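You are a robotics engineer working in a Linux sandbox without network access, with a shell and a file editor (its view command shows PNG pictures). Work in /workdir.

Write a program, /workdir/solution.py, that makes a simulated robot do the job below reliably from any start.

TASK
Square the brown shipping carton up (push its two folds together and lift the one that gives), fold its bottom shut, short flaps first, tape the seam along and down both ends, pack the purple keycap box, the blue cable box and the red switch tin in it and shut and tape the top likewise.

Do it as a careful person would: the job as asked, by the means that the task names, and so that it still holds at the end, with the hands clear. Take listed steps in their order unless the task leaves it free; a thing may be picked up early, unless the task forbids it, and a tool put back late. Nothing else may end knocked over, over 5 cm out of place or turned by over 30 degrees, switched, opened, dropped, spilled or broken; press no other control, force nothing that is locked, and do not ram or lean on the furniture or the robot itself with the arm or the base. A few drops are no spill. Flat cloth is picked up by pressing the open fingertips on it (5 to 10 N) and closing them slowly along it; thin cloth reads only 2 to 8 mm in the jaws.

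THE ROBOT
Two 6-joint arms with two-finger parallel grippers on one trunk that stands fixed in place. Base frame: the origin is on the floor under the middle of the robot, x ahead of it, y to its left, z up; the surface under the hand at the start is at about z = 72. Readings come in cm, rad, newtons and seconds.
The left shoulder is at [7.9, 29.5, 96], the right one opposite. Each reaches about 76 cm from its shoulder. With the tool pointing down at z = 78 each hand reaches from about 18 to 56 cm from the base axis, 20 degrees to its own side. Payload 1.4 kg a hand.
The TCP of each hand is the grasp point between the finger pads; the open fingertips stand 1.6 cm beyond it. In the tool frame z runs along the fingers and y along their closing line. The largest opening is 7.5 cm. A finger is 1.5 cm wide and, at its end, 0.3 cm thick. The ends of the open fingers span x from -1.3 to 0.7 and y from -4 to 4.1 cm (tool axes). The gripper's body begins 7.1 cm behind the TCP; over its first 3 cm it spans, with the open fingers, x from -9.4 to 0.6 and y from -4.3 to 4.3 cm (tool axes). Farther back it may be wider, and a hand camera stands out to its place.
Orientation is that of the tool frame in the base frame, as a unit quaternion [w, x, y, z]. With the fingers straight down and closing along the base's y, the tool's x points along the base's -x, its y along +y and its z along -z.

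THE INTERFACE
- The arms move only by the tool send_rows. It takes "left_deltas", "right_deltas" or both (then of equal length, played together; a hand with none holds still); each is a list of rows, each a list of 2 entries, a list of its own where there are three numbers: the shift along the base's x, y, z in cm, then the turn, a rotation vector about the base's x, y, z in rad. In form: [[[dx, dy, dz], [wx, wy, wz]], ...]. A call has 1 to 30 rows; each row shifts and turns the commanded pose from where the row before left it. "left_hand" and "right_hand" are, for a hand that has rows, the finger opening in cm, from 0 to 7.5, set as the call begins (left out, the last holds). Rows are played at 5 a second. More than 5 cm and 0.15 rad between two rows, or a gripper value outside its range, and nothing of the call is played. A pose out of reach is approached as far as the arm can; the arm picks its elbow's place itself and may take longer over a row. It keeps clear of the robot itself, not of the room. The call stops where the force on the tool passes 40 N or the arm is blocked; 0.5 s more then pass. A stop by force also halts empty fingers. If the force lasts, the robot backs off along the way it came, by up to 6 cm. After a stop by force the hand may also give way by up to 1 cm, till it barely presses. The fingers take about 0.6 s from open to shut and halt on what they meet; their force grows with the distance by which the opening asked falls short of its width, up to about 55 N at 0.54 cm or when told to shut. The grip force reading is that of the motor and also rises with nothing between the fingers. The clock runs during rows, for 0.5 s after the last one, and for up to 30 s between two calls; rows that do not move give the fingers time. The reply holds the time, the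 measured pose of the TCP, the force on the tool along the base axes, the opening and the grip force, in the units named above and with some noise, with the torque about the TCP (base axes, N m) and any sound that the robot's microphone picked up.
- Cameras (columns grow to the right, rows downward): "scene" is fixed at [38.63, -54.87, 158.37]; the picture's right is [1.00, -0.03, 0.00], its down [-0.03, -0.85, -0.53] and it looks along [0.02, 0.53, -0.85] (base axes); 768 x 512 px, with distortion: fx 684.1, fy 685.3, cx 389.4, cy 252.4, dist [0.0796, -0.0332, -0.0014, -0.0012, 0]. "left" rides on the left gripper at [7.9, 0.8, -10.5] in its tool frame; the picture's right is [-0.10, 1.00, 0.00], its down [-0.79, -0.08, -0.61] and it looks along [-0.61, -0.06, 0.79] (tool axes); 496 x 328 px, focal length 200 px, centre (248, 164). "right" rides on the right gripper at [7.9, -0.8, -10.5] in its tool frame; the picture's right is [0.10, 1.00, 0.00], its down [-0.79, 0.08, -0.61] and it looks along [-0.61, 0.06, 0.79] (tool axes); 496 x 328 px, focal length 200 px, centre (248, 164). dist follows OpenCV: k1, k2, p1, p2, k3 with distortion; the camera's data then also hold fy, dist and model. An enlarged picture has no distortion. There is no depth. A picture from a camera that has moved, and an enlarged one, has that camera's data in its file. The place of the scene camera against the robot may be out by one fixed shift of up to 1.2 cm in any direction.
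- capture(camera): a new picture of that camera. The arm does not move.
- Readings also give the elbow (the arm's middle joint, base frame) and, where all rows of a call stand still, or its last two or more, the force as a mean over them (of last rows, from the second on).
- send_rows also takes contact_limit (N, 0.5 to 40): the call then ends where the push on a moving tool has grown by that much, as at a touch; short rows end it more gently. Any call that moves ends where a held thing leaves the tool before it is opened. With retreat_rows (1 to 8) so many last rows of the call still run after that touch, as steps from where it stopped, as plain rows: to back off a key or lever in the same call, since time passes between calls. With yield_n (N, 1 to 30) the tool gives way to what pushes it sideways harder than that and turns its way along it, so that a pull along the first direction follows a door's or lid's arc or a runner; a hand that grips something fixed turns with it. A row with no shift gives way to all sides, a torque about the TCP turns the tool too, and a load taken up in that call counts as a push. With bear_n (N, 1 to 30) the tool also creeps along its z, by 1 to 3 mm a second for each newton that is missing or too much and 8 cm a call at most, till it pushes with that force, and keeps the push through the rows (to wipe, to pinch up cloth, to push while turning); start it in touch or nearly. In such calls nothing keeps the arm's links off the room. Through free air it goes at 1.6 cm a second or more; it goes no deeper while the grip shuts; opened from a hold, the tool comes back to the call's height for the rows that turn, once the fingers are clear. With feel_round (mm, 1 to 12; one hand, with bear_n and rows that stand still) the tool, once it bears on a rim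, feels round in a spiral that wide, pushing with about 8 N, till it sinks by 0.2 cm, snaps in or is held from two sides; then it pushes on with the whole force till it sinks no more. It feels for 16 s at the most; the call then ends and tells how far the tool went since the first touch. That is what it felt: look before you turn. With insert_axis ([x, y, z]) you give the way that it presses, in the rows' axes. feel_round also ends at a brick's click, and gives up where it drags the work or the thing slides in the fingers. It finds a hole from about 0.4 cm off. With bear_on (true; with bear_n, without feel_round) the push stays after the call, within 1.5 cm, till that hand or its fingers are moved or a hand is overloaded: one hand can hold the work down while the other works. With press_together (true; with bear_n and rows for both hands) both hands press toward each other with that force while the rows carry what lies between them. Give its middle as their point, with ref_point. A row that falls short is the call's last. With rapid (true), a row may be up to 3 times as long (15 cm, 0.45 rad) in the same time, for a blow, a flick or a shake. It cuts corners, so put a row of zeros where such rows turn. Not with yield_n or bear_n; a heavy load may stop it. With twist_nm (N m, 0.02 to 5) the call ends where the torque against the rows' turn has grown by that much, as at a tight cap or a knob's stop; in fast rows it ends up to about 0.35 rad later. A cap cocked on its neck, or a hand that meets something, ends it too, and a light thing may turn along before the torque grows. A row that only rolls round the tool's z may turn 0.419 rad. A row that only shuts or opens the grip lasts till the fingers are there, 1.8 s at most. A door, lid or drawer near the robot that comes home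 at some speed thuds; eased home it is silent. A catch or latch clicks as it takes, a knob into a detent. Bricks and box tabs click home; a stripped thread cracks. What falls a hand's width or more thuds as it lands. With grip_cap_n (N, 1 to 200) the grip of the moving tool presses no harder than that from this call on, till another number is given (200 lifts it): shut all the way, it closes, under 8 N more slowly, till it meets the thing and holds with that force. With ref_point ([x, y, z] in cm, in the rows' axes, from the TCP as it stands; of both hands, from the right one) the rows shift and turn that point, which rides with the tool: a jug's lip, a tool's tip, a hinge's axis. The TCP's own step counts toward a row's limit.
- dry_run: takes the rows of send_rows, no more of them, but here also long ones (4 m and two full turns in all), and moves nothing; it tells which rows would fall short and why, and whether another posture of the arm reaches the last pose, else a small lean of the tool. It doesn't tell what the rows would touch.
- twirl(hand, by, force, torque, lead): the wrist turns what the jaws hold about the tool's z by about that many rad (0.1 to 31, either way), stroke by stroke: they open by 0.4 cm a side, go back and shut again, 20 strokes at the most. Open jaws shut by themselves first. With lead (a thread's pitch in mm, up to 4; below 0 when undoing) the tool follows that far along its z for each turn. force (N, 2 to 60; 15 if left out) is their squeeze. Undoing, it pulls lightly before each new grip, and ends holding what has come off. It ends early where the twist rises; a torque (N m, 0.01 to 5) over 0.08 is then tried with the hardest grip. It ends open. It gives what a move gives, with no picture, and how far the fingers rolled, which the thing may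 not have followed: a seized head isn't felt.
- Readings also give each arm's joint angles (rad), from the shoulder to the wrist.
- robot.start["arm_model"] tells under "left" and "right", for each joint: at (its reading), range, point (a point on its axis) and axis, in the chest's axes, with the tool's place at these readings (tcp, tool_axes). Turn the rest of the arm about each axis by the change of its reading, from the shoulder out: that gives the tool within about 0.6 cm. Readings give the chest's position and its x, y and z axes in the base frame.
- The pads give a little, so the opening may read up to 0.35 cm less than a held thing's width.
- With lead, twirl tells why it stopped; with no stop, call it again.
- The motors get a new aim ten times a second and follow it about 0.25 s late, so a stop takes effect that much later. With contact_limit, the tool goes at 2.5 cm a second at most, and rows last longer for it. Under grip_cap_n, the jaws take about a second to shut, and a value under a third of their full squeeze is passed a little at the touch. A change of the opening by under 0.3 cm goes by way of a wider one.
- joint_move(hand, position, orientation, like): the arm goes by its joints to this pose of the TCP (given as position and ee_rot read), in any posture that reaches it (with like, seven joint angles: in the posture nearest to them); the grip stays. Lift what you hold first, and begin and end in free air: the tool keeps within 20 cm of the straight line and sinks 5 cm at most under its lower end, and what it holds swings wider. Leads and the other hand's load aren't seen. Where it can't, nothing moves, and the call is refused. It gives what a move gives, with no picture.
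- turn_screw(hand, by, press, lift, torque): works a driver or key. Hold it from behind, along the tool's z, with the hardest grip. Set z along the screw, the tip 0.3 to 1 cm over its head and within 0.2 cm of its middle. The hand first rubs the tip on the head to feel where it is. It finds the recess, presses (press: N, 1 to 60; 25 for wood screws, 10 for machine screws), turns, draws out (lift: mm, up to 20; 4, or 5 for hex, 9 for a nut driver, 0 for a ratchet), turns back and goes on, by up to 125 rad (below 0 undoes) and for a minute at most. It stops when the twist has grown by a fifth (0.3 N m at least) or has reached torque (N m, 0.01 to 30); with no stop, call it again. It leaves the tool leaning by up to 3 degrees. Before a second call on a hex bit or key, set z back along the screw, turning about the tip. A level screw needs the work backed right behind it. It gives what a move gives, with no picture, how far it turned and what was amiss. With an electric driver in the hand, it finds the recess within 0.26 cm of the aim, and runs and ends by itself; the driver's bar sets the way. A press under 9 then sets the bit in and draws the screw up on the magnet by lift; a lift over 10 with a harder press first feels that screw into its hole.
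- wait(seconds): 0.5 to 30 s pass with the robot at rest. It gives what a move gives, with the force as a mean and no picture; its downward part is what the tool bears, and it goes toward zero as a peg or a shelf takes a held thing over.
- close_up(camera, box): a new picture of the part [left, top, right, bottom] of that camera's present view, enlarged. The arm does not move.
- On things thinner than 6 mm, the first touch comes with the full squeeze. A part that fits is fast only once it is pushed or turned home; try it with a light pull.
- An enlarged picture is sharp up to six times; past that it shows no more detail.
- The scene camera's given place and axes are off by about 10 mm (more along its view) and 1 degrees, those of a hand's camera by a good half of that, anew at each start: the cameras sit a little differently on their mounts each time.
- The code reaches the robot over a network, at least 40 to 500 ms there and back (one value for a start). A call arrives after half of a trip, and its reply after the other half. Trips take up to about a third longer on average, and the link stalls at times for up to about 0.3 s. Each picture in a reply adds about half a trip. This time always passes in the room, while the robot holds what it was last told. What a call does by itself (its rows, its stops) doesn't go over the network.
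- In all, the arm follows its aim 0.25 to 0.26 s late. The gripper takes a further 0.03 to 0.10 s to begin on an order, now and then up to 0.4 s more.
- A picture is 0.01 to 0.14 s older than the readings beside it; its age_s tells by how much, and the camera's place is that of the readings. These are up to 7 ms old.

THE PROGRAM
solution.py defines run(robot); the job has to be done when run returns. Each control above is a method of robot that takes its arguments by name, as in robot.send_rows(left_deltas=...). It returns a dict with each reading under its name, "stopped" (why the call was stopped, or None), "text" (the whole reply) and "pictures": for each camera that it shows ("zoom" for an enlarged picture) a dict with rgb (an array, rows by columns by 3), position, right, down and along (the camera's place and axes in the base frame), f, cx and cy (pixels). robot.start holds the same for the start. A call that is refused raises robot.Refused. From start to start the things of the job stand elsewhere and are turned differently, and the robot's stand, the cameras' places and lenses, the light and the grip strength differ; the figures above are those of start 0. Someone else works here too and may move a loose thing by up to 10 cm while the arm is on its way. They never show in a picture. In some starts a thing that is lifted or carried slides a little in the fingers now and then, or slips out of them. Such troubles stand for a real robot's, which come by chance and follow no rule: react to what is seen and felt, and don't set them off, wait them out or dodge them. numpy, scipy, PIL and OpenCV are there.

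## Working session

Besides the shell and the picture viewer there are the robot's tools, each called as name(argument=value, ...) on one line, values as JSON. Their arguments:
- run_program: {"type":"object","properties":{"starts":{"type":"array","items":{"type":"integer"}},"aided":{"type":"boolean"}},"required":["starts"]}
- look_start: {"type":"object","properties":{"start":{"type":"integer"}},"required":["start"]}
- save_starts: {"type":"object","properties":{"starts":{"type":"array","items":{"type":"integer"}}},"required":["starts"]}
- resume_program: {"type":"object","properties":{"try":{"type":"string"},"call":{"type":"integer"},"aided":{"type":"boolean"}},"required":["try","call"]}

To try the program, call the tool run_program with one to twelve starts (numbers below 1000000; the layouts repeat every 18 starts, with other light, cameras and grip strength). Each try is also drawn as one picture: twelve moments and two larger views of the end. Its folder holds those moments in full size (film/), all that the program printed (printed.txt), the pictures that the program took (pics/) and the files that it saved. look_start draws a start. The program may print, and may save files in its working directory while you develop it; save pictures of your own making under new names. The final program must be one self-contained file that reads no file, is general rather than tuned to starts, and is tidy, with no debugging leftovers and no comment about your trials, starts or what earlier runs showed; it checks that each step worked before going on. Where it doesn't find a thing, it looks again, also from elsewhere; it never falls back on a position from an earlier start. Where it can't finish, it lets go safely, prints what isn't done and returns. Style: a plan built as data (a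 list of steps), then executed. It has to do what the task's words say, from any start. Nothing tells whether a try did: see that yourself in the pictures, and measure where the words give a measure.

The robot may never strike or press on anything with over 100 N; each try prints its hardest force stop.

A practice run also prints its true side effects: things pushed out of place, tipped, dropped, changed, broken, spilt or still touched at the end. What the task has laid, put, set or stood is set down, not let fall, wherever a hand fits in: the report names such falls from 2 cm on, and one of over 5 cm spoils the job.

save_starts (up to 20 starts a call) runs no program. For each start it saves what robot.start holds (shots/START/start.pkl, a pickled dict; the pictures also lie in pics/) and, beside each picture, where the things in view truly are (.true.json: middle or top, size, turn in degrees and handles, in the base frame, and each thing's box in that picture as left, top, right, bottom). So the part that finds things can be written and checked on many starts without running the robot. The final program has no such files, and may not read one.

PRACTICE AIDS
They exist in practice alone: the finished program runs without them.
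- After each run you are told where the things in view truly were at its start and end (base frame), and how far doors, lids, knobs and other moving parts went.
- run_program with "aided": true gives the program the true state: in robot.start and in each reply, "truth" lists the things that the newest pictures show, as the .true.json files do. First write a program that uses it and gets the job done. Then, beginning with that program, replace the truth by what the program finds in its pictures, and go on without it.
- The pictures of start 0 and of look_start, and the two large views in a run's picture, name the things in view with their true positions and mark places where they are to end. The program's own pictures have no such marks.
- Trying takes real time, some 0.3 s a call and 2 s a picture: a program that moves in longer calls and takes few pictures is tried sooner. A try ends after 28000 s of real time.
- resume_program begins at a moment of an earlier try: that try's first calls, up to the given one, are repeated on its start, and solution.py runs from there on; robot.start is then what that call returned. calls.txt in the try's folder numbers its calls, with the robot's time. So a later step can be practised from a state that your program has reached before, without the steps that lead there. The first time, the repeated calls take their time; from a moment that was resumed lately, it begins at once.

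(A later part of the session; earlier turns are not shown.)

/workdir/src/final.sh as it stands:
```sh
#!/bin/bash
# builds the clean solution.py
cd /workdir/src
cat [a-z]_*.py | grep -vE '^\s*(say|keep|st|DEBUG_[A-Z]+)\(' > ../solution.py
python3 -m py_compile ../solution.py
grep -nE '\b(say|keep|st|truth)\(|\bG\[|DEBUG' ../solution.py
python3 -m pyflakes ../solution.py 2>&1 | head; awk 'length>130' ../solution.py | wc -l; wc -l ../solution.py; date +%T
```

```bash
cd /workdir/src; cat d_vision.py
```

```text
# ---------------------------------------------------------------- vision

class Picture:
    """A picture with its camera, maps of how much each pixel is of a colour, and a mask of what the robot does not hide."""

    def __init__(self, camera, shot):
        self.camera, self.rgb, self.f = camera, shot['rgb'], shot['f']
        self.centre = vec(shot['cx'], shot['cy']) - .5
        self.pose = self.given = vec(*shot['position']), frame(shot['along'], vec(*shot['right']))
        r, g, b = cv2.split(cv2.GaussianBlur(self.rgb.astype('float32'), (0, 0), .8) + 4)
        self.chroma = np.dstack([np.log(r / b), np.log(g / np.sqrt(r * b))])
        self.light = np.log((r + g + b) / 3)
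        self.free = np.ones_like(self.light)
        self.tones, self.q = {}, None

    def balance(self, grey):
        """Make the colour maps, given the chroma of the grey board."""
        warm, green = cv2.split(self.chroma - np.float32(grey))
        lit = ramp(self.light, 3.2, 3.6)
        self.tones = dict(
            card=ramp(warm, .12, .45) * ramp(np.abs(green - .1 * warm), .16, .08) * ramp(warm, 1.4, 1.1),
            board=ramp(np.hypot(warm / 2, green), .16, .04) * ramp(self.light, 3.7, 4.1),
            purple=ramp(green, -.05, -.35) * ramp(np.abs(warm + .2), .5, .3) * lit,
            blue=ramp(warm, -.1, -.7) * ramp(green, -.25, -.15) * lit,
            red=ramp(green, -.06, -.25) * ramp(warm, .12, .36) * lit,
            bare=ramp(np.abs(warm - .3 * green), .2, .1) * ramp(green, -.1, -.05) * lit)

    def project(self, points, pose=None):
        eye, R = pose or self.pose
        d = (points - eye) @ R
        return self.centre + self.f * d[..., :2] / np.maximum(d[..., 2:], .01)

    def rays(self, pixels, pose):
        return np.c_[(pixels - self.centre) / self.f, np.ones(len(pixels))] @ pose[1].T

    @staticmethod
    def sample(image, pixels):
        grid = np.clip(pixels, -9, 9999).astype('float32').reshape(len(pixels), -1, 2)
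        return cv2.remap(image, grid[..., 0], grid[..., 1], cv2.INTER_LINEAR).reshape(pixels.shape[:-1])

    def hide(self, balls, margin):
        depth = (balls[:, :3] - self.pose[0]) @ self.pose[1][:, 2]
        balls, depth = balls[depth > balls[:, 3] + 1], depth[depth > balls[:, 3] + 1]
        if len(balls):
            ring = np.c_[cos(np.arange(8) * 45), sin(np.arange(8) * 45)]
            pixels = self.project(balls[:, :3])[:, None] + ring * (self.f * (balls[:, 3] + margin) / depth)[:, None, None]
            cv2.fillConvexPoly(self.free, cv2.convexHull(np.clip(pixels, -9999, 9999).reshape(-1, 2).astype('int32')), 0)


def cast(boxes, eye, rays):
    """Depth, face normal and box of each ray's first hit; the depth is a million where it hits nothing."""
    centres, axes, halves = boxes
    start = np.einsum('bi,bij->bj', eye - centres, axes)[:, None]
    way = rays @ axes + 1e-9
    a, b = (-halves[:, None] - start) / way, (halves[:, None] - start) / way
    near = np.minimum(a, b)
    depth = near.max(2)
    depth = np.where((depth < np.maximum(a, b).min(2)) & (depth > 0), depth, 1e6)
    box, ray = depth.argmin(0), np.arange(len(rays))
    face = near[box, ray].argmax(1)
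    return depth[box, ray], -axes[box, :, face] * np.sign(way[box, ray, face])[:, None], box


INNER, OUTER, RIM = range(3)                        # an edge within a thing, against the background, of the board


def outline(picture, pose, boxes, pitch):
    """Visible points on the boxes' outlines: their box, place in it, normal in the picture and kind."""
    centres, axes, halves = boxes
    eyes = np.einsum('bi,bij->bj', pose[0] - centres, axes)
    box, along, places = [], [], []
    for k, (eye, half) in enumerate(zip(eyes, halves)):
        for a, i, j in (0, 1, 2), (1, 2, 0), (2, 0, 1):
            count = int(2 * half[a] / pitch)
            for si, sj in (1, 1), (1, -1), (-1, 1), (-1, -1):
                if (si * eye[i] > half[i]) != (sj * eye[j] > half[j]):
                    points = np.zeros((count, 3))
                    points[:, a], points[:, i], points[:, j] = (2 * np.arange(count) + 1) / max(count, 1) - 1, si, sj
                    box, along, places = box + [k] * count, along + [a] * count, places + [points * half]
    box, places = np.array(box), np.vstack(places)
    points = centres[box] + np.einsum('nij,nj->ni', axes[box], places)
    pixels, depth = picture.project(points, pose), (points - pose[0]) @ pose[1][:, 2]
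    tangent = (picture.project(points + axes[box, :, along] * .1, pose) - pixels) * 10
    length, scale = np.linalg.norm(tangent, axis=1) + 1e-9, picture.f / np.maximum(depth, 1)
    normal = tangent[:, ::-1] * (1, -1) / length[:, None]
    inward = picture.project(points + (centres[box] - points) * .01, pose) - pixels
    normal *= -np.sign((inward * normal).sum(1, keepdims=True))
    (within, face, _), (own, _, hit), (beside, _, _), (beyond, next_face, _) = (
        cast(boxes, pose[0], picture.rays(pixels + normal * scale[:, None] * d, pose)) for d in (-.5, -.02, .08, .5))
    outer = (beyond > 1e5) & (beside > 1e5)
    inner = (beyond < 1e5) & (within < 1e5) & (((face * next_face).sum(1) < .9) | (beyond > depth + 2.5))
    seen = (depth > 4) & ((own > depth - .3) | (hit == box)) & (outer | inner) & (length > scale / 4)
    seen &= picture.sample(picture.free, pixels) > .5
    return box[seen], places[seen], normal[seen], outer[seen].astype(int)


def edge_profiles(picture, tone, pixels, normals, kinds, span):
    """For each point, how much the places along its normal look like the expected edge."""
    line = pixels[:, None] + np.arange(-span - 2, span + 3)[:, None] * normals[:, None]
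    aside = (normals[:, ::-1] * (1.5, -1.5))[:, None]

    def along(image):
        return sum(picture.sample(image, line + k * aside) for k in (-1, 0, 1)) / 3

    def fall(v):
        return (v[:, 1:-3] - v[:, 3:-1]) * .6 + (v[:, :-4] - v[:, 4:]) * .5
    colour, free = along(picture.tones[tone]), along(picture.free) > .99
    inside, outside = colour[:, :-4], colour[:, 4:]
    contrast = np.abs(fall(along(picture.light)))
    contrast /= contrast + .12
    looks = [.7 * ramp(contrast, .15, 1) * inside * outside,
             np.maximum(fall(colour), 0) + .15 * contrast * inside * (1 - .7 * outside),
             np.maximum(fall(along(picture.tones['board'])), 0)]
    return np.choose(kinds[:, None], looks) ** 2 * free[:, :-4] * free[:, 4:]


def search(slopes, profiles, offset, rng, tries=500):
    """A random search for the step that puts most points on edges."""
    span, rows = profiles.shape[1] // 2, np.arange(len(profiles))[:, None]
    strength, ways = np.linalg.svd(slopes, full_matrices=False)[1:]
    ways = np.eye(len(offset)) if len(offset) < 30 else ways[:max(1, (strength > .1 * len(rows) ** .5).sum())]
    slopes, offset, size = slopes @ ways.T, ways @ offset, (tries, len(ways))
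    steps = rng.normal(size=size) * rng.uniform(0, 1.3, (tries, 1)) - offset * rng.integers(0, 2, (tries, 1))
    for share in 4, 4, 6, 6, 9, 9, 14, 14, 20, 20:
        blur = max(span / share, 1)
        soft = cv2.GaussianBlur(cv2.dilate(profiles, np.ones((1, int(blur) | 1))), (0, 1), blur * .8)
        table = np.log(.15 + np.pad(soft, ((0, 0), (1, 1))) * min(1 + blur / 4, 2))
        places = np.clip(np.rint(slopes @ steps.T).astype(int) + span + 1, 0, 2 * span + 2)
        best = steps[np.argsort(2 * ((steps + offset) ** 2).sum(1) - table[rows, places].sum(0))[:40]]
        a, b, c = best[rng.integers(0, 40, (3, tries))]
        jumps = rng.normal(size=size) * (rng.random(size) < 1.5 / len(ways)) * 2.5 / share
        steps = np.vstack([best, a + (b - c) * rng.uniform(0, .8, (tries, 1)) + jumps])
    return steps[0] @ ways


def polish(slopes, profiles, offset, step):
    """Pull the points onto the nearest edges. Gives the step, each point's support and the information matrix."""
    places = np.arange(profiles.shape[1]) - profiles.shape[1] // 2
    for width in 3, 2.5, 2, 1.5, 1.5, 1.2, 1.2:
        now = slopes @ step
        near = profiles * np.exp(-.5 * ((places - now[:, None]) / width) ** 2)
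        mass = near.sum(1)
        support = mass / (mass + .3)
        weighted = slopes.T * support / 4
        information = weighted @ slopes + np.eye(len(step))
        pull = (near @ places / (mass + 1e-9) - now) * (1 + 1.2 / width ** 2)
        step = step + np.linalg.solve(information, weighted @ pull - step - offset)
    return step, support, information


@dataclass
class Fit:
    x: np.ndarray
    spread: np.ndarray
    share: float = 0.                               # of the outline's points that lie on edges
    count: int = 0


def fit_edges(model, guess, spread, pictures, tone='card', spans=(40, 14, 7), pitch=1., start=None):
    """Fit a model's outline to the pictures' edges.

    model(x) gives boxes, the board's rim and the cameras' poses; x is guess + spread @ (unit normal numbers).
    """
    x, rng = np.array(guess if start is None else start, float), np.random.default_rng(0)
    for span in spans:
        boxes, rim, poses = model(x)
        boxes, views = stack(boxes), []
        for picture, pose in zip(pictures, poses):
            box, places, normals, kinds = outline(picture, pose, boxes, pitch)
            shown = np.zeros(len(rim), bool)
            if len(rim):
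                pixels = picture.project(rim, pose)
                across = (np.roll(pixels, -1, 0) - pixels)[:, ::-1] * (-1, 1)
                shown = ((rim - pose[0]) @ pose[1][:, 2] > 6) & (picture.sample(picture.free, pixels) > .5)
                shown &= cast(boxes, pose[0], picture.rays(pixels, pose))[0] > 1e5
                normals = np.vstack([normals, across[shown] / np.linalg.norm(across[shown], axis=1, keepdims=True)])
            views.append((box, places, shown, normals, np.r_[kinds, np.full(shown.sum(), RIM)]))

        def draw(x):
            boxes, rim, poses = model(x)
            centres, axes, _ = stack(boxes)
            return [picture.project(np.vstack([centres[box] + np.einsum('nij,nj->ni', axes[box], places), rim[shown]]), pose)
                    for picture, pose, (box, places, shown, _, _) in zip(pictures, poses, views)]
        drawn = draw(x)
        normals, kinds = np.vstack([view[3] for view in views]), np.concatenate([view[4] for view in views])
        if (kinds != INNER).sum() < 12:
            return Fit(x, spread)
        slopes = np.column_stack([((np.vstack(draw(x + way / 50)) - np.vstack(drawn)) * normals).sum(1) * 50
                                  for way in spread.T])
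        profiles = np.vstack([edge_profiles(picture, tone, pixels, *view[3:], span)
                              for picture, pixels, view in zip(pictures, drawn, views) if len(pixels)]).astype('float32')
        offset = np.linalg.lstsq(spread, x - guess, rcond=None)[0]
        step = search(slopes, profiles, offset, rng) if span > 10 else 0 * offset
        step, support, information = polish(slopes, profiles, offset, step)
        x = x + spread @ step
    found = support[kinds != INNER] > .4
    DEBUG_FIT(pictures, draw(x), support, kinds)
    return Fit(x, spread @ np.linalg.cholesky(np.linalg.inv(information)), found.mean(), int((support > .4).sum()))


def plan_view(pictures, tone, middle, reach, height):
    """A colour map laid onto a level square, 3 px to the cm with rows along x: +1 where it shows, -1 where not."""
    steps = np.arange(-3 * reach, 3 * reach + 1) / 3
    points = np.stack(np.meshgrid(middle[0] + steps, middle[1] + steps, [height], indexing='ij'), -1)[:, :, 0]
    total, weight = 0, 1e-3
    for picture in pictures:
        pixels = picture.project(points)
        rays = points - picture.pose[0]
        steep = picture.sample(picture.free, pixels) * ramp(-rays[..., 2] / np.linalg.norm(rays, axis=2), .35, .9) ** 2
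        total, weight = total + steep * (2 * picture.sample(picture.tones[tone], pixels) - 1), weight + steep
    return (total / weight).astype('float32')


def match(plan, middle, shape, turns):
    """The best score, x, y and turn of a shape in a plan view. shape(x, y) is +1 on it and -1 on its surround."""
    half = min(len(plan) // 2, 150)
    x, y = np.mgrid[-half:half + 1, -half:half + 1] / 3
    far = np.hypot(*(np.indices(plan.shape) - len(plan) // 2)) / 600
    found = []
    for turn in turns:
        kernel = shape(x * cos(turn) + y * sin(turn), y * cos(turn) - x * sin(turn)).astype('float32')
        score = cv2.filter2D(plan, -1, kernel / np.abs(kernel).sum(), borderType=cv2.BORDER_CONSTANT)
        at = np.unravel_index((score - far).argmax(), score.shape)
        found.append((float(score[at]), *(middle[:2] + (vec(*at) - len(plan) // 2) / 3), float(turn)))
    return max(found)


def rectangle(length, width, surround):
    def shape(x, y):
        out = np.maximum(np.abs(x) - length / 2, np.abs(y) - width / 2)
        return 2. * (out < 0) - (out < surround)
    return shape


def gun_shape(x, y):
    out = np.minimum(np.hypot(x, y) - 3.8, np.maximum(np.abs(x + 12.1) - 6.5, np.abs(y + 2.6) - 1.4))
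    return 2. * (out < 0) - (out < 1.5)


def blobs(plan, middle, area):
    """x, y and turn of the patches in a plan view that are of about an area."""
    mask = cv2.morphologyEx((plan > 0).astype('uint8'), cv2.MORPH_CLOSE, np.ones((5, 5)))
    found = []
    for contour in cv2.findContours(mask, cv2.RETR_EXTERNAL, cv2.CHAIN_APPROX_SIMPLE)[0]:
        if .25 < cv2.contourArea(cv2.convexHull(contour)) / 9 / area < 2.8:
            corners = cv2.boxPoints(cv2.minAreaRect(contour))[:, ::-1]
            side = max(np.diff(corners[:3], axis=0), key=norm)
            found.append((*(middle[:2] + (corners.mean(0) - len(plan) // 2) / 3), bearing(side)))
    return found


def nudged(pose, error):
    """A camera's pose, shifted and turned in its own axes."""
    return pose[0] + pose[1] @ error[:3], pose[1] @ spin(error[3:])


class Eyes:
    """The three cameras."""
    SIGHT = vec(-.38, 0, .925)                      # a hand camera's free line of sight, in the tool frame
    LENS = vec(7.9, 0, -10.5)

    def __init__(self, body):
        self.body = body
        self.overview = Picture('scene', body.robot.start['pictures']['scene'])
        self.scene_error = np.zeros(6)
        self.grey = dict.fromkeys(('scene', 'left', 'right'), (-.03, -.02))

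    def true_pose(self, picture):
        if picture.camera == 'scene':
            eye, R = self.overview.given
            moved = nudged((eye, R), self.scene_error)
            return picture.given[0] + moved[0] - eye, moved[1] @ R.T @ picture.given[1]
        arm = getattr(self.body, picture.camera)
        (read_p, read_R), (p, R) = arm.chain(picture.q)[2], arm.place(picture.q)
        turn = R @ read_R.T
        return nudged((p + turn @ (picture.given[0] - read_p), turn @ picture.given[1]), arm.mount)

    def develop(self, camera, shot):
        picture = Picture(camera, shot)
        if camera != 'scene':
            picture.q = getattr(self.body, camera).read
        picture.pose = self.true_pose(picture)
        picture.balance(self.grey[camera])
        picture.hide(np.mgrid[-8:17:4, -42:43:4, 86:91:4, 0:1].reshape(4, -1).T, 1)
        for arm in self.body.arms:
            for i, part in enumerate(arm.parts(arm.read)):
                if arm.name != camera or i != 6:
                    picture.hide(part, .45 if arm.name == camera else 1)
        return picture

    def hand(self, arm):
        return self.develop(arm.name, self.body.call('capture', camera=arm.name)['pictures'][arm.name])

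    def scene(self, at=None, width=60):
        """The scene camera's whole view, or so many cm of it round a point."""
        size = vec(*self.overview.light.shape[::-1])
        middle = half = size / 2
        if at is not None:
            half = half * min(1, self.overview.f * width / norm(at - self.overview.given[0]) / size[0])
            middle = np.clip(self.overview.project(at), half, size - half)
        box = np.rint(np.r_[middle - half, middle + half]).astype(int).tolist()
        return self.develop('scene', self.body.call('close_up', camera='scene', box=box)['pictures']['zoom'])

    def learn_grey(self, pictures, middle):
        """Take each camera's colour cast from the board round a point."""
        points = middle + np.mgrid[-16:17, -30:31, 0:1].reshape(3, -1).T
        for camera in {picture.camera for picture in pictures}:
            own, values = [picture for picture in pictures if picture.camera == camera], []
            for picture in own:
                pixels = picture.project(points)
                warm, green, light, free = (picture.sample(image, pixels) for image in (
                    *cv2.split(picture.chroma), picture.light, picture.free))
                values.append(np.c_[warm, green][(free > .99) & (abs(warm + .05) < .3) & (abs(green + .02) < .1) & (light > 4.2)])
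            if sum(map(len, values)) > 50:
                self.grey[camera] = np.median(np.vstack(values), axis=0)
            for picture in own:
                picture.balance(self.grey[camera])

    def locate(self, shape, guess, spread, pictures, **options):
        """Fit the boxes shape(x) to pictures, allowing for what is left of each camera's error."""
        n = len(guess)
        slack = [(.1, .1, .05) if picture.camera == 'scene' else (.2, .2, .3) for picture in pictures]

        def model(x):
            errors = x[n:].reshape(-1, 3)
            return shape(x[:n]), np.zeros((0, 3)), [nudged(picture.pose, vec(a, b, 0, 0, 0, c))
                                                    for picture, (a, b, c) in zip(pictures, errors)]
        fit = fit_edges(model, np.r_[guess, np.zeros(3 * len(pictures))], np.diag(np.r_[spread, np.ravel(slack)]),
                        pictures, **options)
        return replace(fit, x=fit.x[:n], spread=np.linalg.norm(fit.spread[:n], axis=1))
```

```bash
cd /workdir/src; ./final.sh; awk 'length>130' ../solution.py | cut -c1-90
python3 - <<'E'
import ast,builtins
src=open('/workdir/solution.py').read(); t=ast.parse(src)
for f in ast.walk(t):
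    if isinstance(f,ast.FunctionDef):
        st={n.id for n in ast.walk(f) if isinstance(n,ast.Name) and isinstance(n.ctx,ast.Store)}|{a.arg for a in f.args.args}
        ld={n.id for n in ast.walk(f) if isinstance(n,ast.Name) and isinstance(n.ctx,ast.Load)}
        if st-ld-{'_','self'}: print(f.name,st-ld-{'_','self'})
import re
for n in set(re.findall(r'def (\w+)',src))|set(re.findall(r'^([A-Z_]+) =',src,re.M)):
    if len(re.findall(r'\b%s\b'%n,src))<2: print('unused',n)
E
```

```text
python3.13: No module named pyflakes
6
2008 ../solution.py
09:44:16
        self.go(arm, max(((point + offset - R @ Eyes.LENS, R) for R in turns), key=lambda 
                goals[arm] = tip(middle + fold @ (Z * reach - inward * (off + .3)), R, fol
        pixels = picture.project(np.array([[carton.at(across, along * arm.sign, up) for ac
        return {arm: tip(vec(*place[:2], BOARD + height) + axes[:, 1] * arm.sign * (10.9 +
                       key=lambda option: min(self.ease(arm, [pose(up, *option)], boxes, 6
        points = np.array([self.carton.at(a, b, item.size[2] - 9.1) for a in np.arange(-7,
```

run_program(starts=[100,101,102,103,104,105,106,107,108,109,110,111])

```text
start 100: the program ran to its end; ended at 1370 s after 649 calls; force stops 0; side effects: none; picture: runs/072_start100/film.png
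truly, at the start (base frame, cm): brown shipping carton middle [44.5, -6.3, 73.1], turned -91.0 degrees; purple keycap box middle [36.7, 18.2, 74.4], turned 145.0 degrees; brown shipping carton inside top [40.3, -6.2, 80.7], turned -91.0 degrees; blue cable box middle [50.1, 26.3, 74.4], turned 38.0 degrees; red switch tin middle [54.0, 14.4, 75.0], turned -171.0 degrees; folded purple t-shirt middle [39.5, 59.9, 75.1], turned -89.0 degrees; brown shipping carton left bottom flap middle [36.3, -3.1, 73.7], turned to 0.0 degrees (shut 90.0, open 0.0); brown shipping carton front bottom flap middle [35.8, -6.1, 73.1], turned to 0.0 degrees (shut 90.0, open 0.0); folded purple t-shirt middle [39.2, 60.3, 73.0], turned -91.0 degrees; brown shipping carton back bottom flap middle [35.5, -21.1, 74.0], turned to 0.0 degrees (shut 90.0, open 0.0); brown shipping carton left wall middle [44.5, -3.3, 73.7], turned to 2.0 degrees (shut 90.0, open 0.0); brown shipping carton right bottom flap middle [35.8, -24.1, 73.3], turned to -0.0 degrees (shut 90.0, open 0.0); brown shipping carton back wall middle [44.1, -21.3, 74.0], turned to 178.0 degrees (shut 90.0, open 0.0); packing board middle [47.3, -13.9, 72.4], turned -91.0 degrees; brown shipping carton right wall middle [44.1, -24.3, 73.3], turned to 2.0 degrees (shut 90.0, open 0.0); brown shipping carton left top flap middle [52.8, -3.5, 73.7], turned to 0.0 degrees (shut 90.0, open 0.0)
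truly, at the end (base frame, cm): brown shipping carton middle [51.4, -11.7, 77.9], turned -46.0 degrees; folded blue shorts middle [37.1, -86.8, 72.7], turned -91.0 degrees; folded blue shorts middle [38.5, -87.0, 74.3], turned -89.0 degrees; red tape gun middle [46.3, -42.2, 75.8], turned 4.0 degrees; folded purple t-shirt middle [39.5, 59.9, 75.1], turned -89.0 degrees; folded purple t-shirt middle [39.2, 60.3, 73.0], turned -91.0 degrees; brown shipping carton back wall middle [40.5, -22.5, 77.9], turned to 90.3 degrees (shut 90.0, open 0.0); yellow tray middle [62.2, -65.5, 73.5], turned -90.0 degrees
truly, parts that move: brown shipping carton left bottom flap turns from 90 (shut) to 0 (open) degrees: 0 at the start, -1.9 to 136.1 on the way, 89.7 at the end; brown shipping carton front bottom flap turns from 90 (shut) to 0 (open) degrees: 0 at the start, -2.6 to 90.3 on the way, 90 at the end; brown shipping carton back bottom flap turns from 90 (shut) to 0 (open) degrees: 0 at the start, -1.5 to 90.3 on the way, 90 at the end; brown shipping carton left wall turns from 90 (shut) to 0 (open) degrees: 2 at the start, 2 to 132.8 on the way, 89.7 at the end; brown shipping carton right bottom flap turns from 90 (shut) to 0 (open) degrees: -0 at the start, -0.8 to 131.1 on the way, 89.7 at the end; brown shipping carton back wall turns from 90 (shut) to 0 (open) degrees: 178 at the start, 47.2 to 178 on the way, 90.3 at the end; brown shipping carton right wall turns from 90 (shut) to 0 (open) degrees: 2 at the start, 2 to 132.8 on the way, 89.7 at the end; brown shipping carton left top flap turns from 90 (shut) to 0 (open) degrees: 0 at the start, -1.7 to 131.1 on the way, 89.8 at the end
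The carton is packed and taped.

start 101: the program ran to its end; ended at 1312 s after 685 calls; force stops 0; side effects: none; picture: runs/072_start101/film.png
truly, at the start (base frame, cm): brown shipping carton middle [46.7, -13.6, 73.1], turned -46.0 degrees; purple keycap box middle [43.1, 14.8, 74.4], turned -11.0 degrees; brown shipping carton inside top [43.7, -16.5, 80.7], turned -46.0 degrees; blue cable box middle [54.8, 18.5, 74.6], turned -67.0 degrees; red switch tin middle [33.4, 6.0, 75.0], turned 11.0 degrees; brown shipping carton left bottom flap middle [38.7, -17.1, 73.7], turned to 0.0 degrees (shut 90.0, open 0.0); brown shipping carton front bottom flap middle [40.5, -19.5, 73.1], turned to 0.0 degrees (shut 90.0, open 0.0); brown shipping carton left wall middle [44.7, -11.4, 73.7], turned to 2.0 degrees (shut 90.0, open 0.0); packing board middle [48.0, -19.9, 72.4], turned -92.0 degrees; brown shipping carton back bottom flap middle [50.9, -30.4, 74.0], turned to 0.0 degrees (shut 90.0, open 0.0); brown shipping carton left top flap middle [50.6, -5.7, 73.7], turned to 0.0 degrees (shut 90.0, open 0.0); brown shipping carton right bottom flap middle [53.2, -32.3, 73.3], turned to -0.0 degrees (shut 90.0, open 0.0); brown shipping carton back wall middle [57.1, -24.4, 74.0], turned to 178.0 degrees (shut 90.0, open 0.0); brown shipping carton front top flap middle [53.0, -7.6, 73.1], turned to 0.0 degrees (shut 90.0, open 0.0); brown shipping carton right wall middle [59.2, -26.6, 73.3], turned to 2.0 degrees (shut 90.0, open 0.0); brown shipping carton back top flap middle [63.3, -18.4, 74.0], turned to 0.0 degrees (shut 90.0, open 0.0)
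truly, at the end (base frame, cm): brown shipping carton middle [51.3, -10.6, 77.9], turned -45.0 degrees; folded purple t-shirt middle [39.5, 54.9, 75.1], turned -89.0 degrees; folded purple t-shirt middle [39.2, 55.2, 73.0], turned -91.0 degrees; red tape gun middle [46.6, -48.0, 75.8], turned 4.0 degrees; brown shipping carton back top flap middle [43.1, -18.7, 82.7], turned to 89.9 degrees (shut 90.0, open 0.0); brown shipping carton back wall middle [40.4, -21.4, 77.9], turned to 90.1 degrees (shut 90.0, open 0.0); brown shipping carton right top flap middle [50.7, -20.9, 82.3], turned to 89.7 degrees (shut 90.0, open 0.0)
truly, parts that move: brown shipping carton left bottom flap turns from 90 (shut) to 0 (open) degrees: 0 at the start, -2.8 to 127.4 on the way, 89.7 at the end; brown shipping carton front bottom flap turns from 90 (shut) to 0 (open) degrees: 0 at the start, -1.5 to 90.3 on the way, 90 at the end; brown shipping carton left wall turns from 90 (shut) to 0 (open) degrees: 2 at the start, 2 to 133.2 on the way, 89.9 at the end; brown shipping carton back bottom flap turns from 90 (shut) to 0 (open) degrees: 0 at the start, -1.4 to 90.2 on the way, 90 at the end; brown shipping carton left top flap turns from 90 (shut) to 0 (open) degrees: 0 at the start, -1.2 to 127 on the way, 89.7 at the end; brown shipping carton right bottom flap turns from 90 (shut) to 0 (open) degrees: -0 at the start, -0 to 132.5 on the way, 89.7 at the end; brown shipping carton back wall turns from 90 (shut) to 0 (open) degrees: 178 at the start, 46.8 to 178 on the way, 90.1 at the end; brown shipping carton front top flap turns from 90 (shut) to 0 (open) degrees: 0 at the start, -1.6 to 90 on the way, 89.8 at the end
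The carton is packed and taped.

start 102: the program ran to its end; ended at 1284 s after 665 calls; force stops 0; side effects: none; picture: runs/072_start102/film.png
truly, at the start (base frame, cm): brown shipping carton middle [40.3, -2.2, 73.1], turned -93.0 degrees; purple keycap box middle [42.1, 16.5, 74.4], turned 171.0 degrees; brown shipping carton inside top [36.1, -1.9, 80.7], turned -93.0 degrees; blue cable box middle [46.9, 29.9, 74.5], turned -113.0 degrees; red switch tin middle [60.3, 24.0, 75.0], turned -89.0 degrees; brown shipping carton back bottom flap middle [30.8, -16.6, 74.0], turned to 0.0 degrees (shut 90.0, open 0.0); brown shipping carton back wall middle [39.4, -17.2, 74.0], turned to 178.0 degrees (shut 90.0, open 0.0); brown shipping carton front bottom flap middle [31.7, -1.7, 73.1], turned to 0.0 degrees (shut 90.0, open 0.0); brown shipping carton left bottom flap middle [32.3, 1.3, 73.7], turned to 0.0 degrees (shut 90.0, open 0.0); packing board middle [42.9, -9.9, 72.4], turned -93.0 degrees; brown shipping carton left wall middle [40.5, 0.8, 73.7], turned to 2.0 degrees (shut 90.0, open 0.0); brown shipping carton back top flap middle [48.1, -17.7, 74.0], turned to 0.0 degrees (shut 90.0, open 0.0); brown shipping carton front top flap middle [49.0, -2.7, 73.1], turned to 0.0 degrees (shut 90.0, open 0.0); brown shipping carton left top flap middle [48.8, 0.3, 73.7], turned to 0.0 degrees (shut 90.0, open 0.0); red tape gun middle [39.5, -38.5, 75.8], turned 2.0 degrees; folded purple t-shirt middle [34.5, 59.9, 75.1], turned -89.0 degrees
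truly, at the end (base frame, cm): brown shipping carton middle [52.0, -10.4, 77.9], turned -46.0 degrees; red tape gun middle [40.2, -38.2, 75.8], turned 2.0 degrees; folded purple t-shirt middle [34.5, 59.9, 75.1], turned -89.0 degrees; folded purple t-shirt middle [34.2, 60.2, 73.0], turned -91.0 degrees
truly, parts that move: brown shipping carton back bottom flap turns from 90 (shut) to 0 (open) degrees: 0 at the start, -1.4 to 90.3 on the way, 90 at the end; brown shipping carton back wall turns from 90 (shut) to 0 (open) degrees: 178 at the start, 46.5 to 178 on the way, 90.1 at the end; brown shipping carton front bottom flap turns from 90 (shut) to 0 (open) degrees: 0 at the start, -2.4 to 90.3 on the way, 90 at the end; brown shipping carton left bottom flap turns from 90 (shut) to 0 (open) degrees: 0 at the start, -1.8 to 130.2 on the way, 89.7 at the end; brown shipping carton left wall turns from 90 (shut) to 0 (open) degrees: 2 at the start, 2 to 133.5 on the way, 89.9 at the end; brown shipping carton back top flap turns from 90 (shut) to 0 (open) degrees: 0 at the start, -2.6 to 90.3 on the way, 90.1 at the end; brown shipping carton front top flap turns from 90 (shut) to 0 (open) degrees: 0 at the start, 0 to 90.3 on the way, 90.2 at the end; brown shipping carton left top flap turns from 90 (shut) to 0 (open) degrees: 0 at the start, -1.8 to 130.1 on the way, 89.9 at the end
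The carton is packed and taped.

start 103: the program ran to its end; ended at 1354 s after 695 calls; force stops 0; side effects: none; picture: runs/072_start103/film.png
truly, at the start (base frame, cm): brown shipping carton middle [38.5, -13.6, 73.1], turned -88.0 degrees; purple keycap box middle [40.3, 8.5, 74.4], turned 102.0 degrees; brown shipping carton inside top [34.3, -13.7, 80.7], turned -88.0 degrees; blue cable box middle [58.6, 2.8, 74.7], turned -100.0 degrees; red switch tin middle [29.1, 11.1, 75.0], turned 50.0 degrees; folded purple t-shirt middle [34.5, 54.9, 75.1], turned -89.0 degrees; folded purple t-shirt middle [34.2, 55.2, 73.0], turned -91.0 degrees; brown shipping carton left bottom flap middle [30.2, -10.8, 73.7], turned to 0.0 degrees (shut 90.0, open 0.0); brown shipping carton front bottom flap middle [29.9, -13.8, 73.1], turned to 0.0 degrees (shut 90.0, open 0.0); brown shipping carton left wall middle [38.5, -10.5, 73.7], turned to 2.0 degrees (shut 90.0, open 0.0); brown shipping carton back bottom flap middle [30.4, -28.8, 74.0], turned to 0.0 degrees (shut 90.0, open 0.0); brown shipping carton back wall middle [39.0, -28.5, 74.0], turned to 178.0 degrees (shut 90.0, open 0.0); packing board middle [41.8, -21.0, 72.4], turned -88.0 degrees; brown shipping carton left top flap middle [46.7, -10.3, 73.7], turned to 0.0 degrees (shut 90.0, open 0.0); brown shipping carton front top flap middle [47.2, -13.3, 73.1], turned to 0.0 degrees (shut 90.0, open 0.0); brown shipping carton back top flap middle [47.6, -28.3, 74.0], turned to 0.0 degrees (shut 90.0, open 0.0)
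truly, at the end (base frame, cm): brown shipping carton middle [51.7, -10.1, 77.9], turned -45.0 degrees; red tape gun middle [42.4, -49.3, 75.8], turned 6.0 degrees
truly, parts that move: brown shipping carton left bottom flap turns from 90 (shut) to 0 (open) degrees: 0 at the start, -1.1 to 136.9 on the way, 89.7 at the end; brown shipping carton front bottom flap turns from 90 (shut) to 0 (open) degrees: 0 at the start, -0.3 to 90.3 on the way, 90 at the end; brown shipping carton left wall turns from 90 (shut) to 0 (open) degrees: 2 at the start, 2 to 135 on the way, 90 at the end; brown shipping carton back bottom flap turns from 90 (shut) to 0 (open) degrees: 0 at the start, -1.5 to 90.3 on the way, 90 at the end; brown shipping carton back wall turns from 90 (shut) to 0 (open) degrees: 178 at the start, 45 to 178 on the way, 90 at the end; brown shipping carton left top flap turns from 90 (shut) to 0 (open) degrees: 0 at the start, -0.6 to 131.1 on the way, 90 at the end; brown shipping carton front top flap turns from 90 (shut) to 0 (open) degrees: 0 at the start, -1.8 to 90.3 on the way, 90.3 at the end; brown shipping carton back top flap turns from 90 (shut) to 0 (open) degrees: 0 at the start, -1.9 to 90.3 on the way, 90 at the end
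The carton is packed and taped.

start 104: the program ran to its end; ended at 936 s after 509 calls; force stops 0; side effects: none; picture: runs/072_start104/film.png
truly, at the start (base frame, cm): purple keycap box middle [35.2, 11.8, 74.4], turned 154.0 degrees; brown shipping carton inside top [31.4, -10.9, 80.7], turned -99.0 degrees; blue cable box middle [49.5, 12.6, 74.7], turned 4.0 degrees; red switch tin middle [54.0, -3.8, 75.0], turned 119.0 degrees; folded purple t-shirt middle [29.5, 49.9, 75.1], turned -89.0 degrees; folded purple t-shirt middle [29.2, 50.2, 73.0], turned -91.0 degrees; brown shipping carton back wall middle [33.1, -26.4, 74.0], turned to 178.0 degrees (shut 90.0, open 0.0); packing board middle [37.9, -24.3, 72.4], turned -92.0 degrees; brown shipping carton back bottom flap middle [24.6, -25.0, 74.0], turned to 0.0 degrees (shut 90.0, open 0.0); brown shipping carton right wall middle [32.6, -29.4, 73.3], turned to 2.0 degrees (shut 90.0, open 0.0); brown shipping carton back top flap middle [41.6, -27.8, 74.0], turned to 0.0 degrees (shut 90.0, open 0.0); brown shipping carton left wall middle [36.0, -8.6, 73.7], turned to 2.0 degrees (shut 90.0, open 0.0); brown shipping carton front bottom flap middle [27.0, -10.2, 73.1], turned to 0.0 degrees (shut 90.0, open 0.0); brown shipping carton right bottom flap middle [24.5, -28.0, 73.3], turned to -0.0 degrees (shut 90.0, open 0.0); brown shipping carton front top flap middle [44.0, -13.0, 73.1], turned to 0.0 degrees (shut 90.0, open 0.0); brown shipping carton right top flap middle [40.7, -30.7, 73.3], turned to -0.0 degrees (shut 90.0, open 0.0)
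truly, at the end (base frame, cm): brown shipping carton middle [47.4, -1.3, 77.9], turned -93.0 degrees; purple keycap box middle [37.9, -7.3, 75.1], turned 178.0 degrees; brown shipping carton inside top [39.8, -0.9, 73.7], turned -93.0 degrees; blue cable box middle [39.9, 5.3, 75.4], turned -4.0 degrees; red switch tin middle [54.5, -3.8, 75.0], turned 117.0 degrees; red tape gun middle [38.4, -61.0, 75.8], turned 46.0 degrees; folded blue shorts middle [28.5, -97.0, 74.3], turned -89.0 degrees; folded blue shorts middle [27.0, -96.8, 72.7], turned -91.0 degrees; yellow tray middle [52.2, -75.5, 73.5], turned -90.0 degrees; folded purple t-shirt middle [29.5, 49.9, 75.1], turned -89.0 degrees; folded purple t-shirt middle [29.2, 50.2, 73.0], turned -91.0 degrees; blue shorts middle [52.1, -97.3, 73.9], its own corners (two of the hem, then the upper outer ends) [[50.3, -96.2, 72.2], [59.0, -108.5, 73.1], [62.6, -92.4, 73.6], [61.2, -98.2, 72.1]], the middle of its top edge [60.8, -96.2, 72.9], 31% lying open
truly, parts that move: brown shipping carton back wall turns from 90 (shut) to 0 (open) degrees: 178 at the start, 45 to 178 on the way, 90.1 at the end; brown shipping carton back bottom flap turns from 90 (shut) to 0 (open) degrees: 0 at the start, -1.7 to 90.2 on the way, 90 at the end; brown shipping carton right wall turns from 90 (shut) to 0 (open) degrees: 2 at the start, 2 to 135 on the way, 89.9 at the end; brown shipping carton back top flap turns from 90 (shut) to 0 (open) degrees: 0 at the start, -1.6 to 6 on the way, -0.1 at the end; brown shipping carton left wall turns from 90 (shut) to 0 (open) degrees: 2 at the start, 2 to 135 on the way, 89.9 at the end; brown shipping carton front bottom flap turns from 90 (shut) to 0 (open) degrees: 0 at the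 start, -1.6 to 90.3 on the way, 90.1 at the end; brown shipping carton right bottom flap turns from 90 (shut) to 0 (open) degrees: -0 at the start, -0 to 133.4 on the way, 89.8 at the end; brown shipping carton front top flap turns from 90 (shut) to 0 (open) degrees: 0 at the start, 0 to 2.9 on the way, 0.1 at the end
Could not make room on the board: a move fell short
Could not pack the red switch tin: no way to take the red switch tin
Could not pack the red switch tin: no way to take the red switch tin
Could not pack the red switch tin: no way to take the red switch tin
Could not pack the red switch tin: no way to take the red switch tin
Not done: pack the red switch tin; bend the left short flap of the top in; bend the right short flap of the top in; fold the short flaps of the top shut; fold the far long flap of the top; fold the near long flap of the top; tape the top; put the tape gun back; take the hands away

start 105: the program ran to its end; ended at 1525 s after 726 calls; force stops 0; side effects: none; picture: runs/072_start105/film.png
truly, at the start (base frame, cm): purple keycap box middle [24.3, 26.3, 74.4], turned -11.0 degrees; brown shipping carton inside top [40.0, 2.7, 80.7], turned -97.0 degrees; blue cable box middle [23.3, 9.6, 74.7], turned -172.0 degrees; red switch tin middle [43.3, 25.2, 75.0], turned -83.0 degrees; brown shipping carton back bottom flap middle [33.7, -11.6, 74.0], turned to 0.0 degrees (shut 90.0, open 0.0); brown shipping carton front bottom flap middle [35.6, 3.3, 73.1], turned to 0.0 degrees (shut 90.0, open 0.0); packing board middle [37.0, -5.0, 72.4], turned -89.0 degrees; brown shipping carton left bottom flap middle [36.4, 6.2, 73.7], turned to 0.0 degrees (shut 90.0, open 0.0); brown shipping carton right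 bottom flap middle [33.7, -14.7, 73.3], turned to -0.0 degrees (shut 90.0, open 0.0); brown shipping carton back wall middle [42.3, -12.7, 74.0], turned to 178.0 degrees (shut 90.0, open 0.0); brown shipping carton left wall middle [44.6, 5.1, 73.7], turned to 2.0 degrees (shut 90.0, open 0.0); brown shipping carton right wall middle [41.9, -15.7, 73.3], turned to 2.0 degrees (shut 90.0, open 0.0); brown shipping carton back top flap middle [50.8, -13.8, 74.0], turned to 0.0 degrees (shut 90.0, open 0.0); brown shipping carton front top flap middle [52.8, 1.0, 73.1], turned to 0.0 degrees (shut 90.0, open 0.0); brown shipping carton left top flap middle [52.8, 4.1, 73.7], turned to 0.0 degrees (shut 90.0, open 0.0); brown shipping carton right top flap middle [50.1, -16.8, 73.3], turned to -0.0 degrees (shut 90.0, open 0.0)
truly, at the end (base frame, cm): brown shipping carton middle [52.1, -4.8, 77.9], turned -44.0 degrees; folded blue shorts middle [28.5, -82.0, 74.3], turned -89.0 degrees; folded blue shorts middle [27.0, -81.8, 72.7], turned -91.0 degrees; folded purple t-shirt middle [29.5, 64.9, 75.1], turned -89.0 degrees; folded purple t-shirt middle [29.2, 65.2, 73.0], turned -91.0 degrees; red tape gun middle [37.2, -33.5, 75.8], turned 6.0 degrees; yellow tray middle [52.2, -60.5, 73.5], turned -90.0 degrees
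truly, parts that move: brown shipping carton back bottom flap turns from 90 (shut) to 0 (open) degrees: 0 at the start, -3.1 to 90.3 on the way, 90 at the end; brown shipping carton front bottom flap turns from 90 (shut) to 0 (open) degrees: 0 at the start, -3.1 to 90.3 on the way, 90 at the end; brown shipping carton left bottom flap turns from 90 (shut) to 0 (open) degrees: 0 at the start, -1.8 to 129.7 on the way, 89.7 at the end; brown shipping carton right bottom flap turns from 90 (shut) to 0 (open) degrees: -0 at the start, -1.6 to 131 on the way, 89.7 at the end; brown shipping carton back wall turns from 90 (shut) to 0 (open) degrees: 178 at the start, 45 to 178 on the way, 90.1 at the end; brown shipping carton left wall turns from 90 (shut) to 0 (open) degrees: 2 at the start, 2 to 135 on the way, 89.9 at the end; brown shipping carton right wall turns from 90 (shut) to 0 (open) degrees: 2 at the start, 2 to 135 on the way, 89.9 at the end; brown shipping carton back top flap turns from 90 (shut) to 0 (open) degrees: 0 at the start, -1.5 to 90.3 on the way, 90 at the end
Could not make room on the board: stopped in row 2 (left hand): the held thing left the tool; the commanded pose is now the measured one
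Could not pack the purple keycap box: no way to take the purple keycap box
The carton is packed and taped.

start 106: the program ran to its end; ended at 1470 s after 691 calls; force stops 0; side effects: none; picture: runs/072_start106/film.png
truly, at the start (base frame, cm): brown shipping carton middle [34.0, -14.4, 73.1], turned -89.0 degrees; purple keycap box middle [26.7, 13.3, 74.4], turned -118.0 degrees; brown shipping carton inside top [29.8, -14.5, 80.7], turned -89.0 degrees; blue cable box middle [37.8, 13.1, 74.7], turned 113.0 degrees; red switch tin middle [53.6, 13.6, 75.0], turned 8.0 degrees; folded purple t-shirt middle [29.5, 54.9, 75.1], turned -89.0 degrees; folded purple t-shirt middle [29.2, 55.2, 73.0], turned -91.0 degrees; brown shipping carton left wall middle [34.0, -11.4, 73.7], turned to 2.0 degrees (shut 90.0, open 0.0); packing board middle [37.1, -21.9, 72.4], turned -89.0 degrees; brown shipping carton back wall middle [34.1, -29.4, 74.0], turned to 178.0 degrees (shut 90.0, open 0.0); brown shipping carton front top flap middle [42.6, -14.4, 73.1], turned to 0.0 degrees (shut 90.0, open 0.0); brown shipping carton left top flap middle [42.2, -11.4, 73.7], turned to 0.0 degrees (shut 90.0, open 0.0); brown shipping carton front bottom flap middle [25.4, -14.5, 73.1], turned to 0.0 degrees (shut 90.0, open 0.0); brown shipping carton left bottom flap middle [25.7, -11.5, 73.7], turned to 0.0 degrees (shut 90.0, open 0.0); brown shipping carton back top flap middle [42.8, -29.4, 74.0], turned to 0.0 degrees (shut 90.0, open 0.0); brown shipping carton back bottom flap middle [25.5, -29.5, 74.0], turned to 0.0 degrees (shut 90.0, open 0.0)
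truly, at the end (base frame, cm): brown shipping carton middle [51.3, -10.9, 77.9], turned -45.0 degrees; red tape gun middle [36.7, -50.1, 75.8], turned 4.0 degrees; folded purple t-shirt middle [29.5, 54.9, 75.1], turned -89.0 degrees; brown shipping carton back top flap middle [43.1, -19.1, 82.7], turned to 90.0 degrees (shut 90.0, open 0.0); brown shipping carton back wall middle [40.4, -21.8, 77.9], turned to 90.2 degrees (shut 90.0, open 0.0); brown shipping carton right top flap middle [50.7, -21.2, 82.3], turned to 89.9 degrees (shut 90.0, open 0.0)
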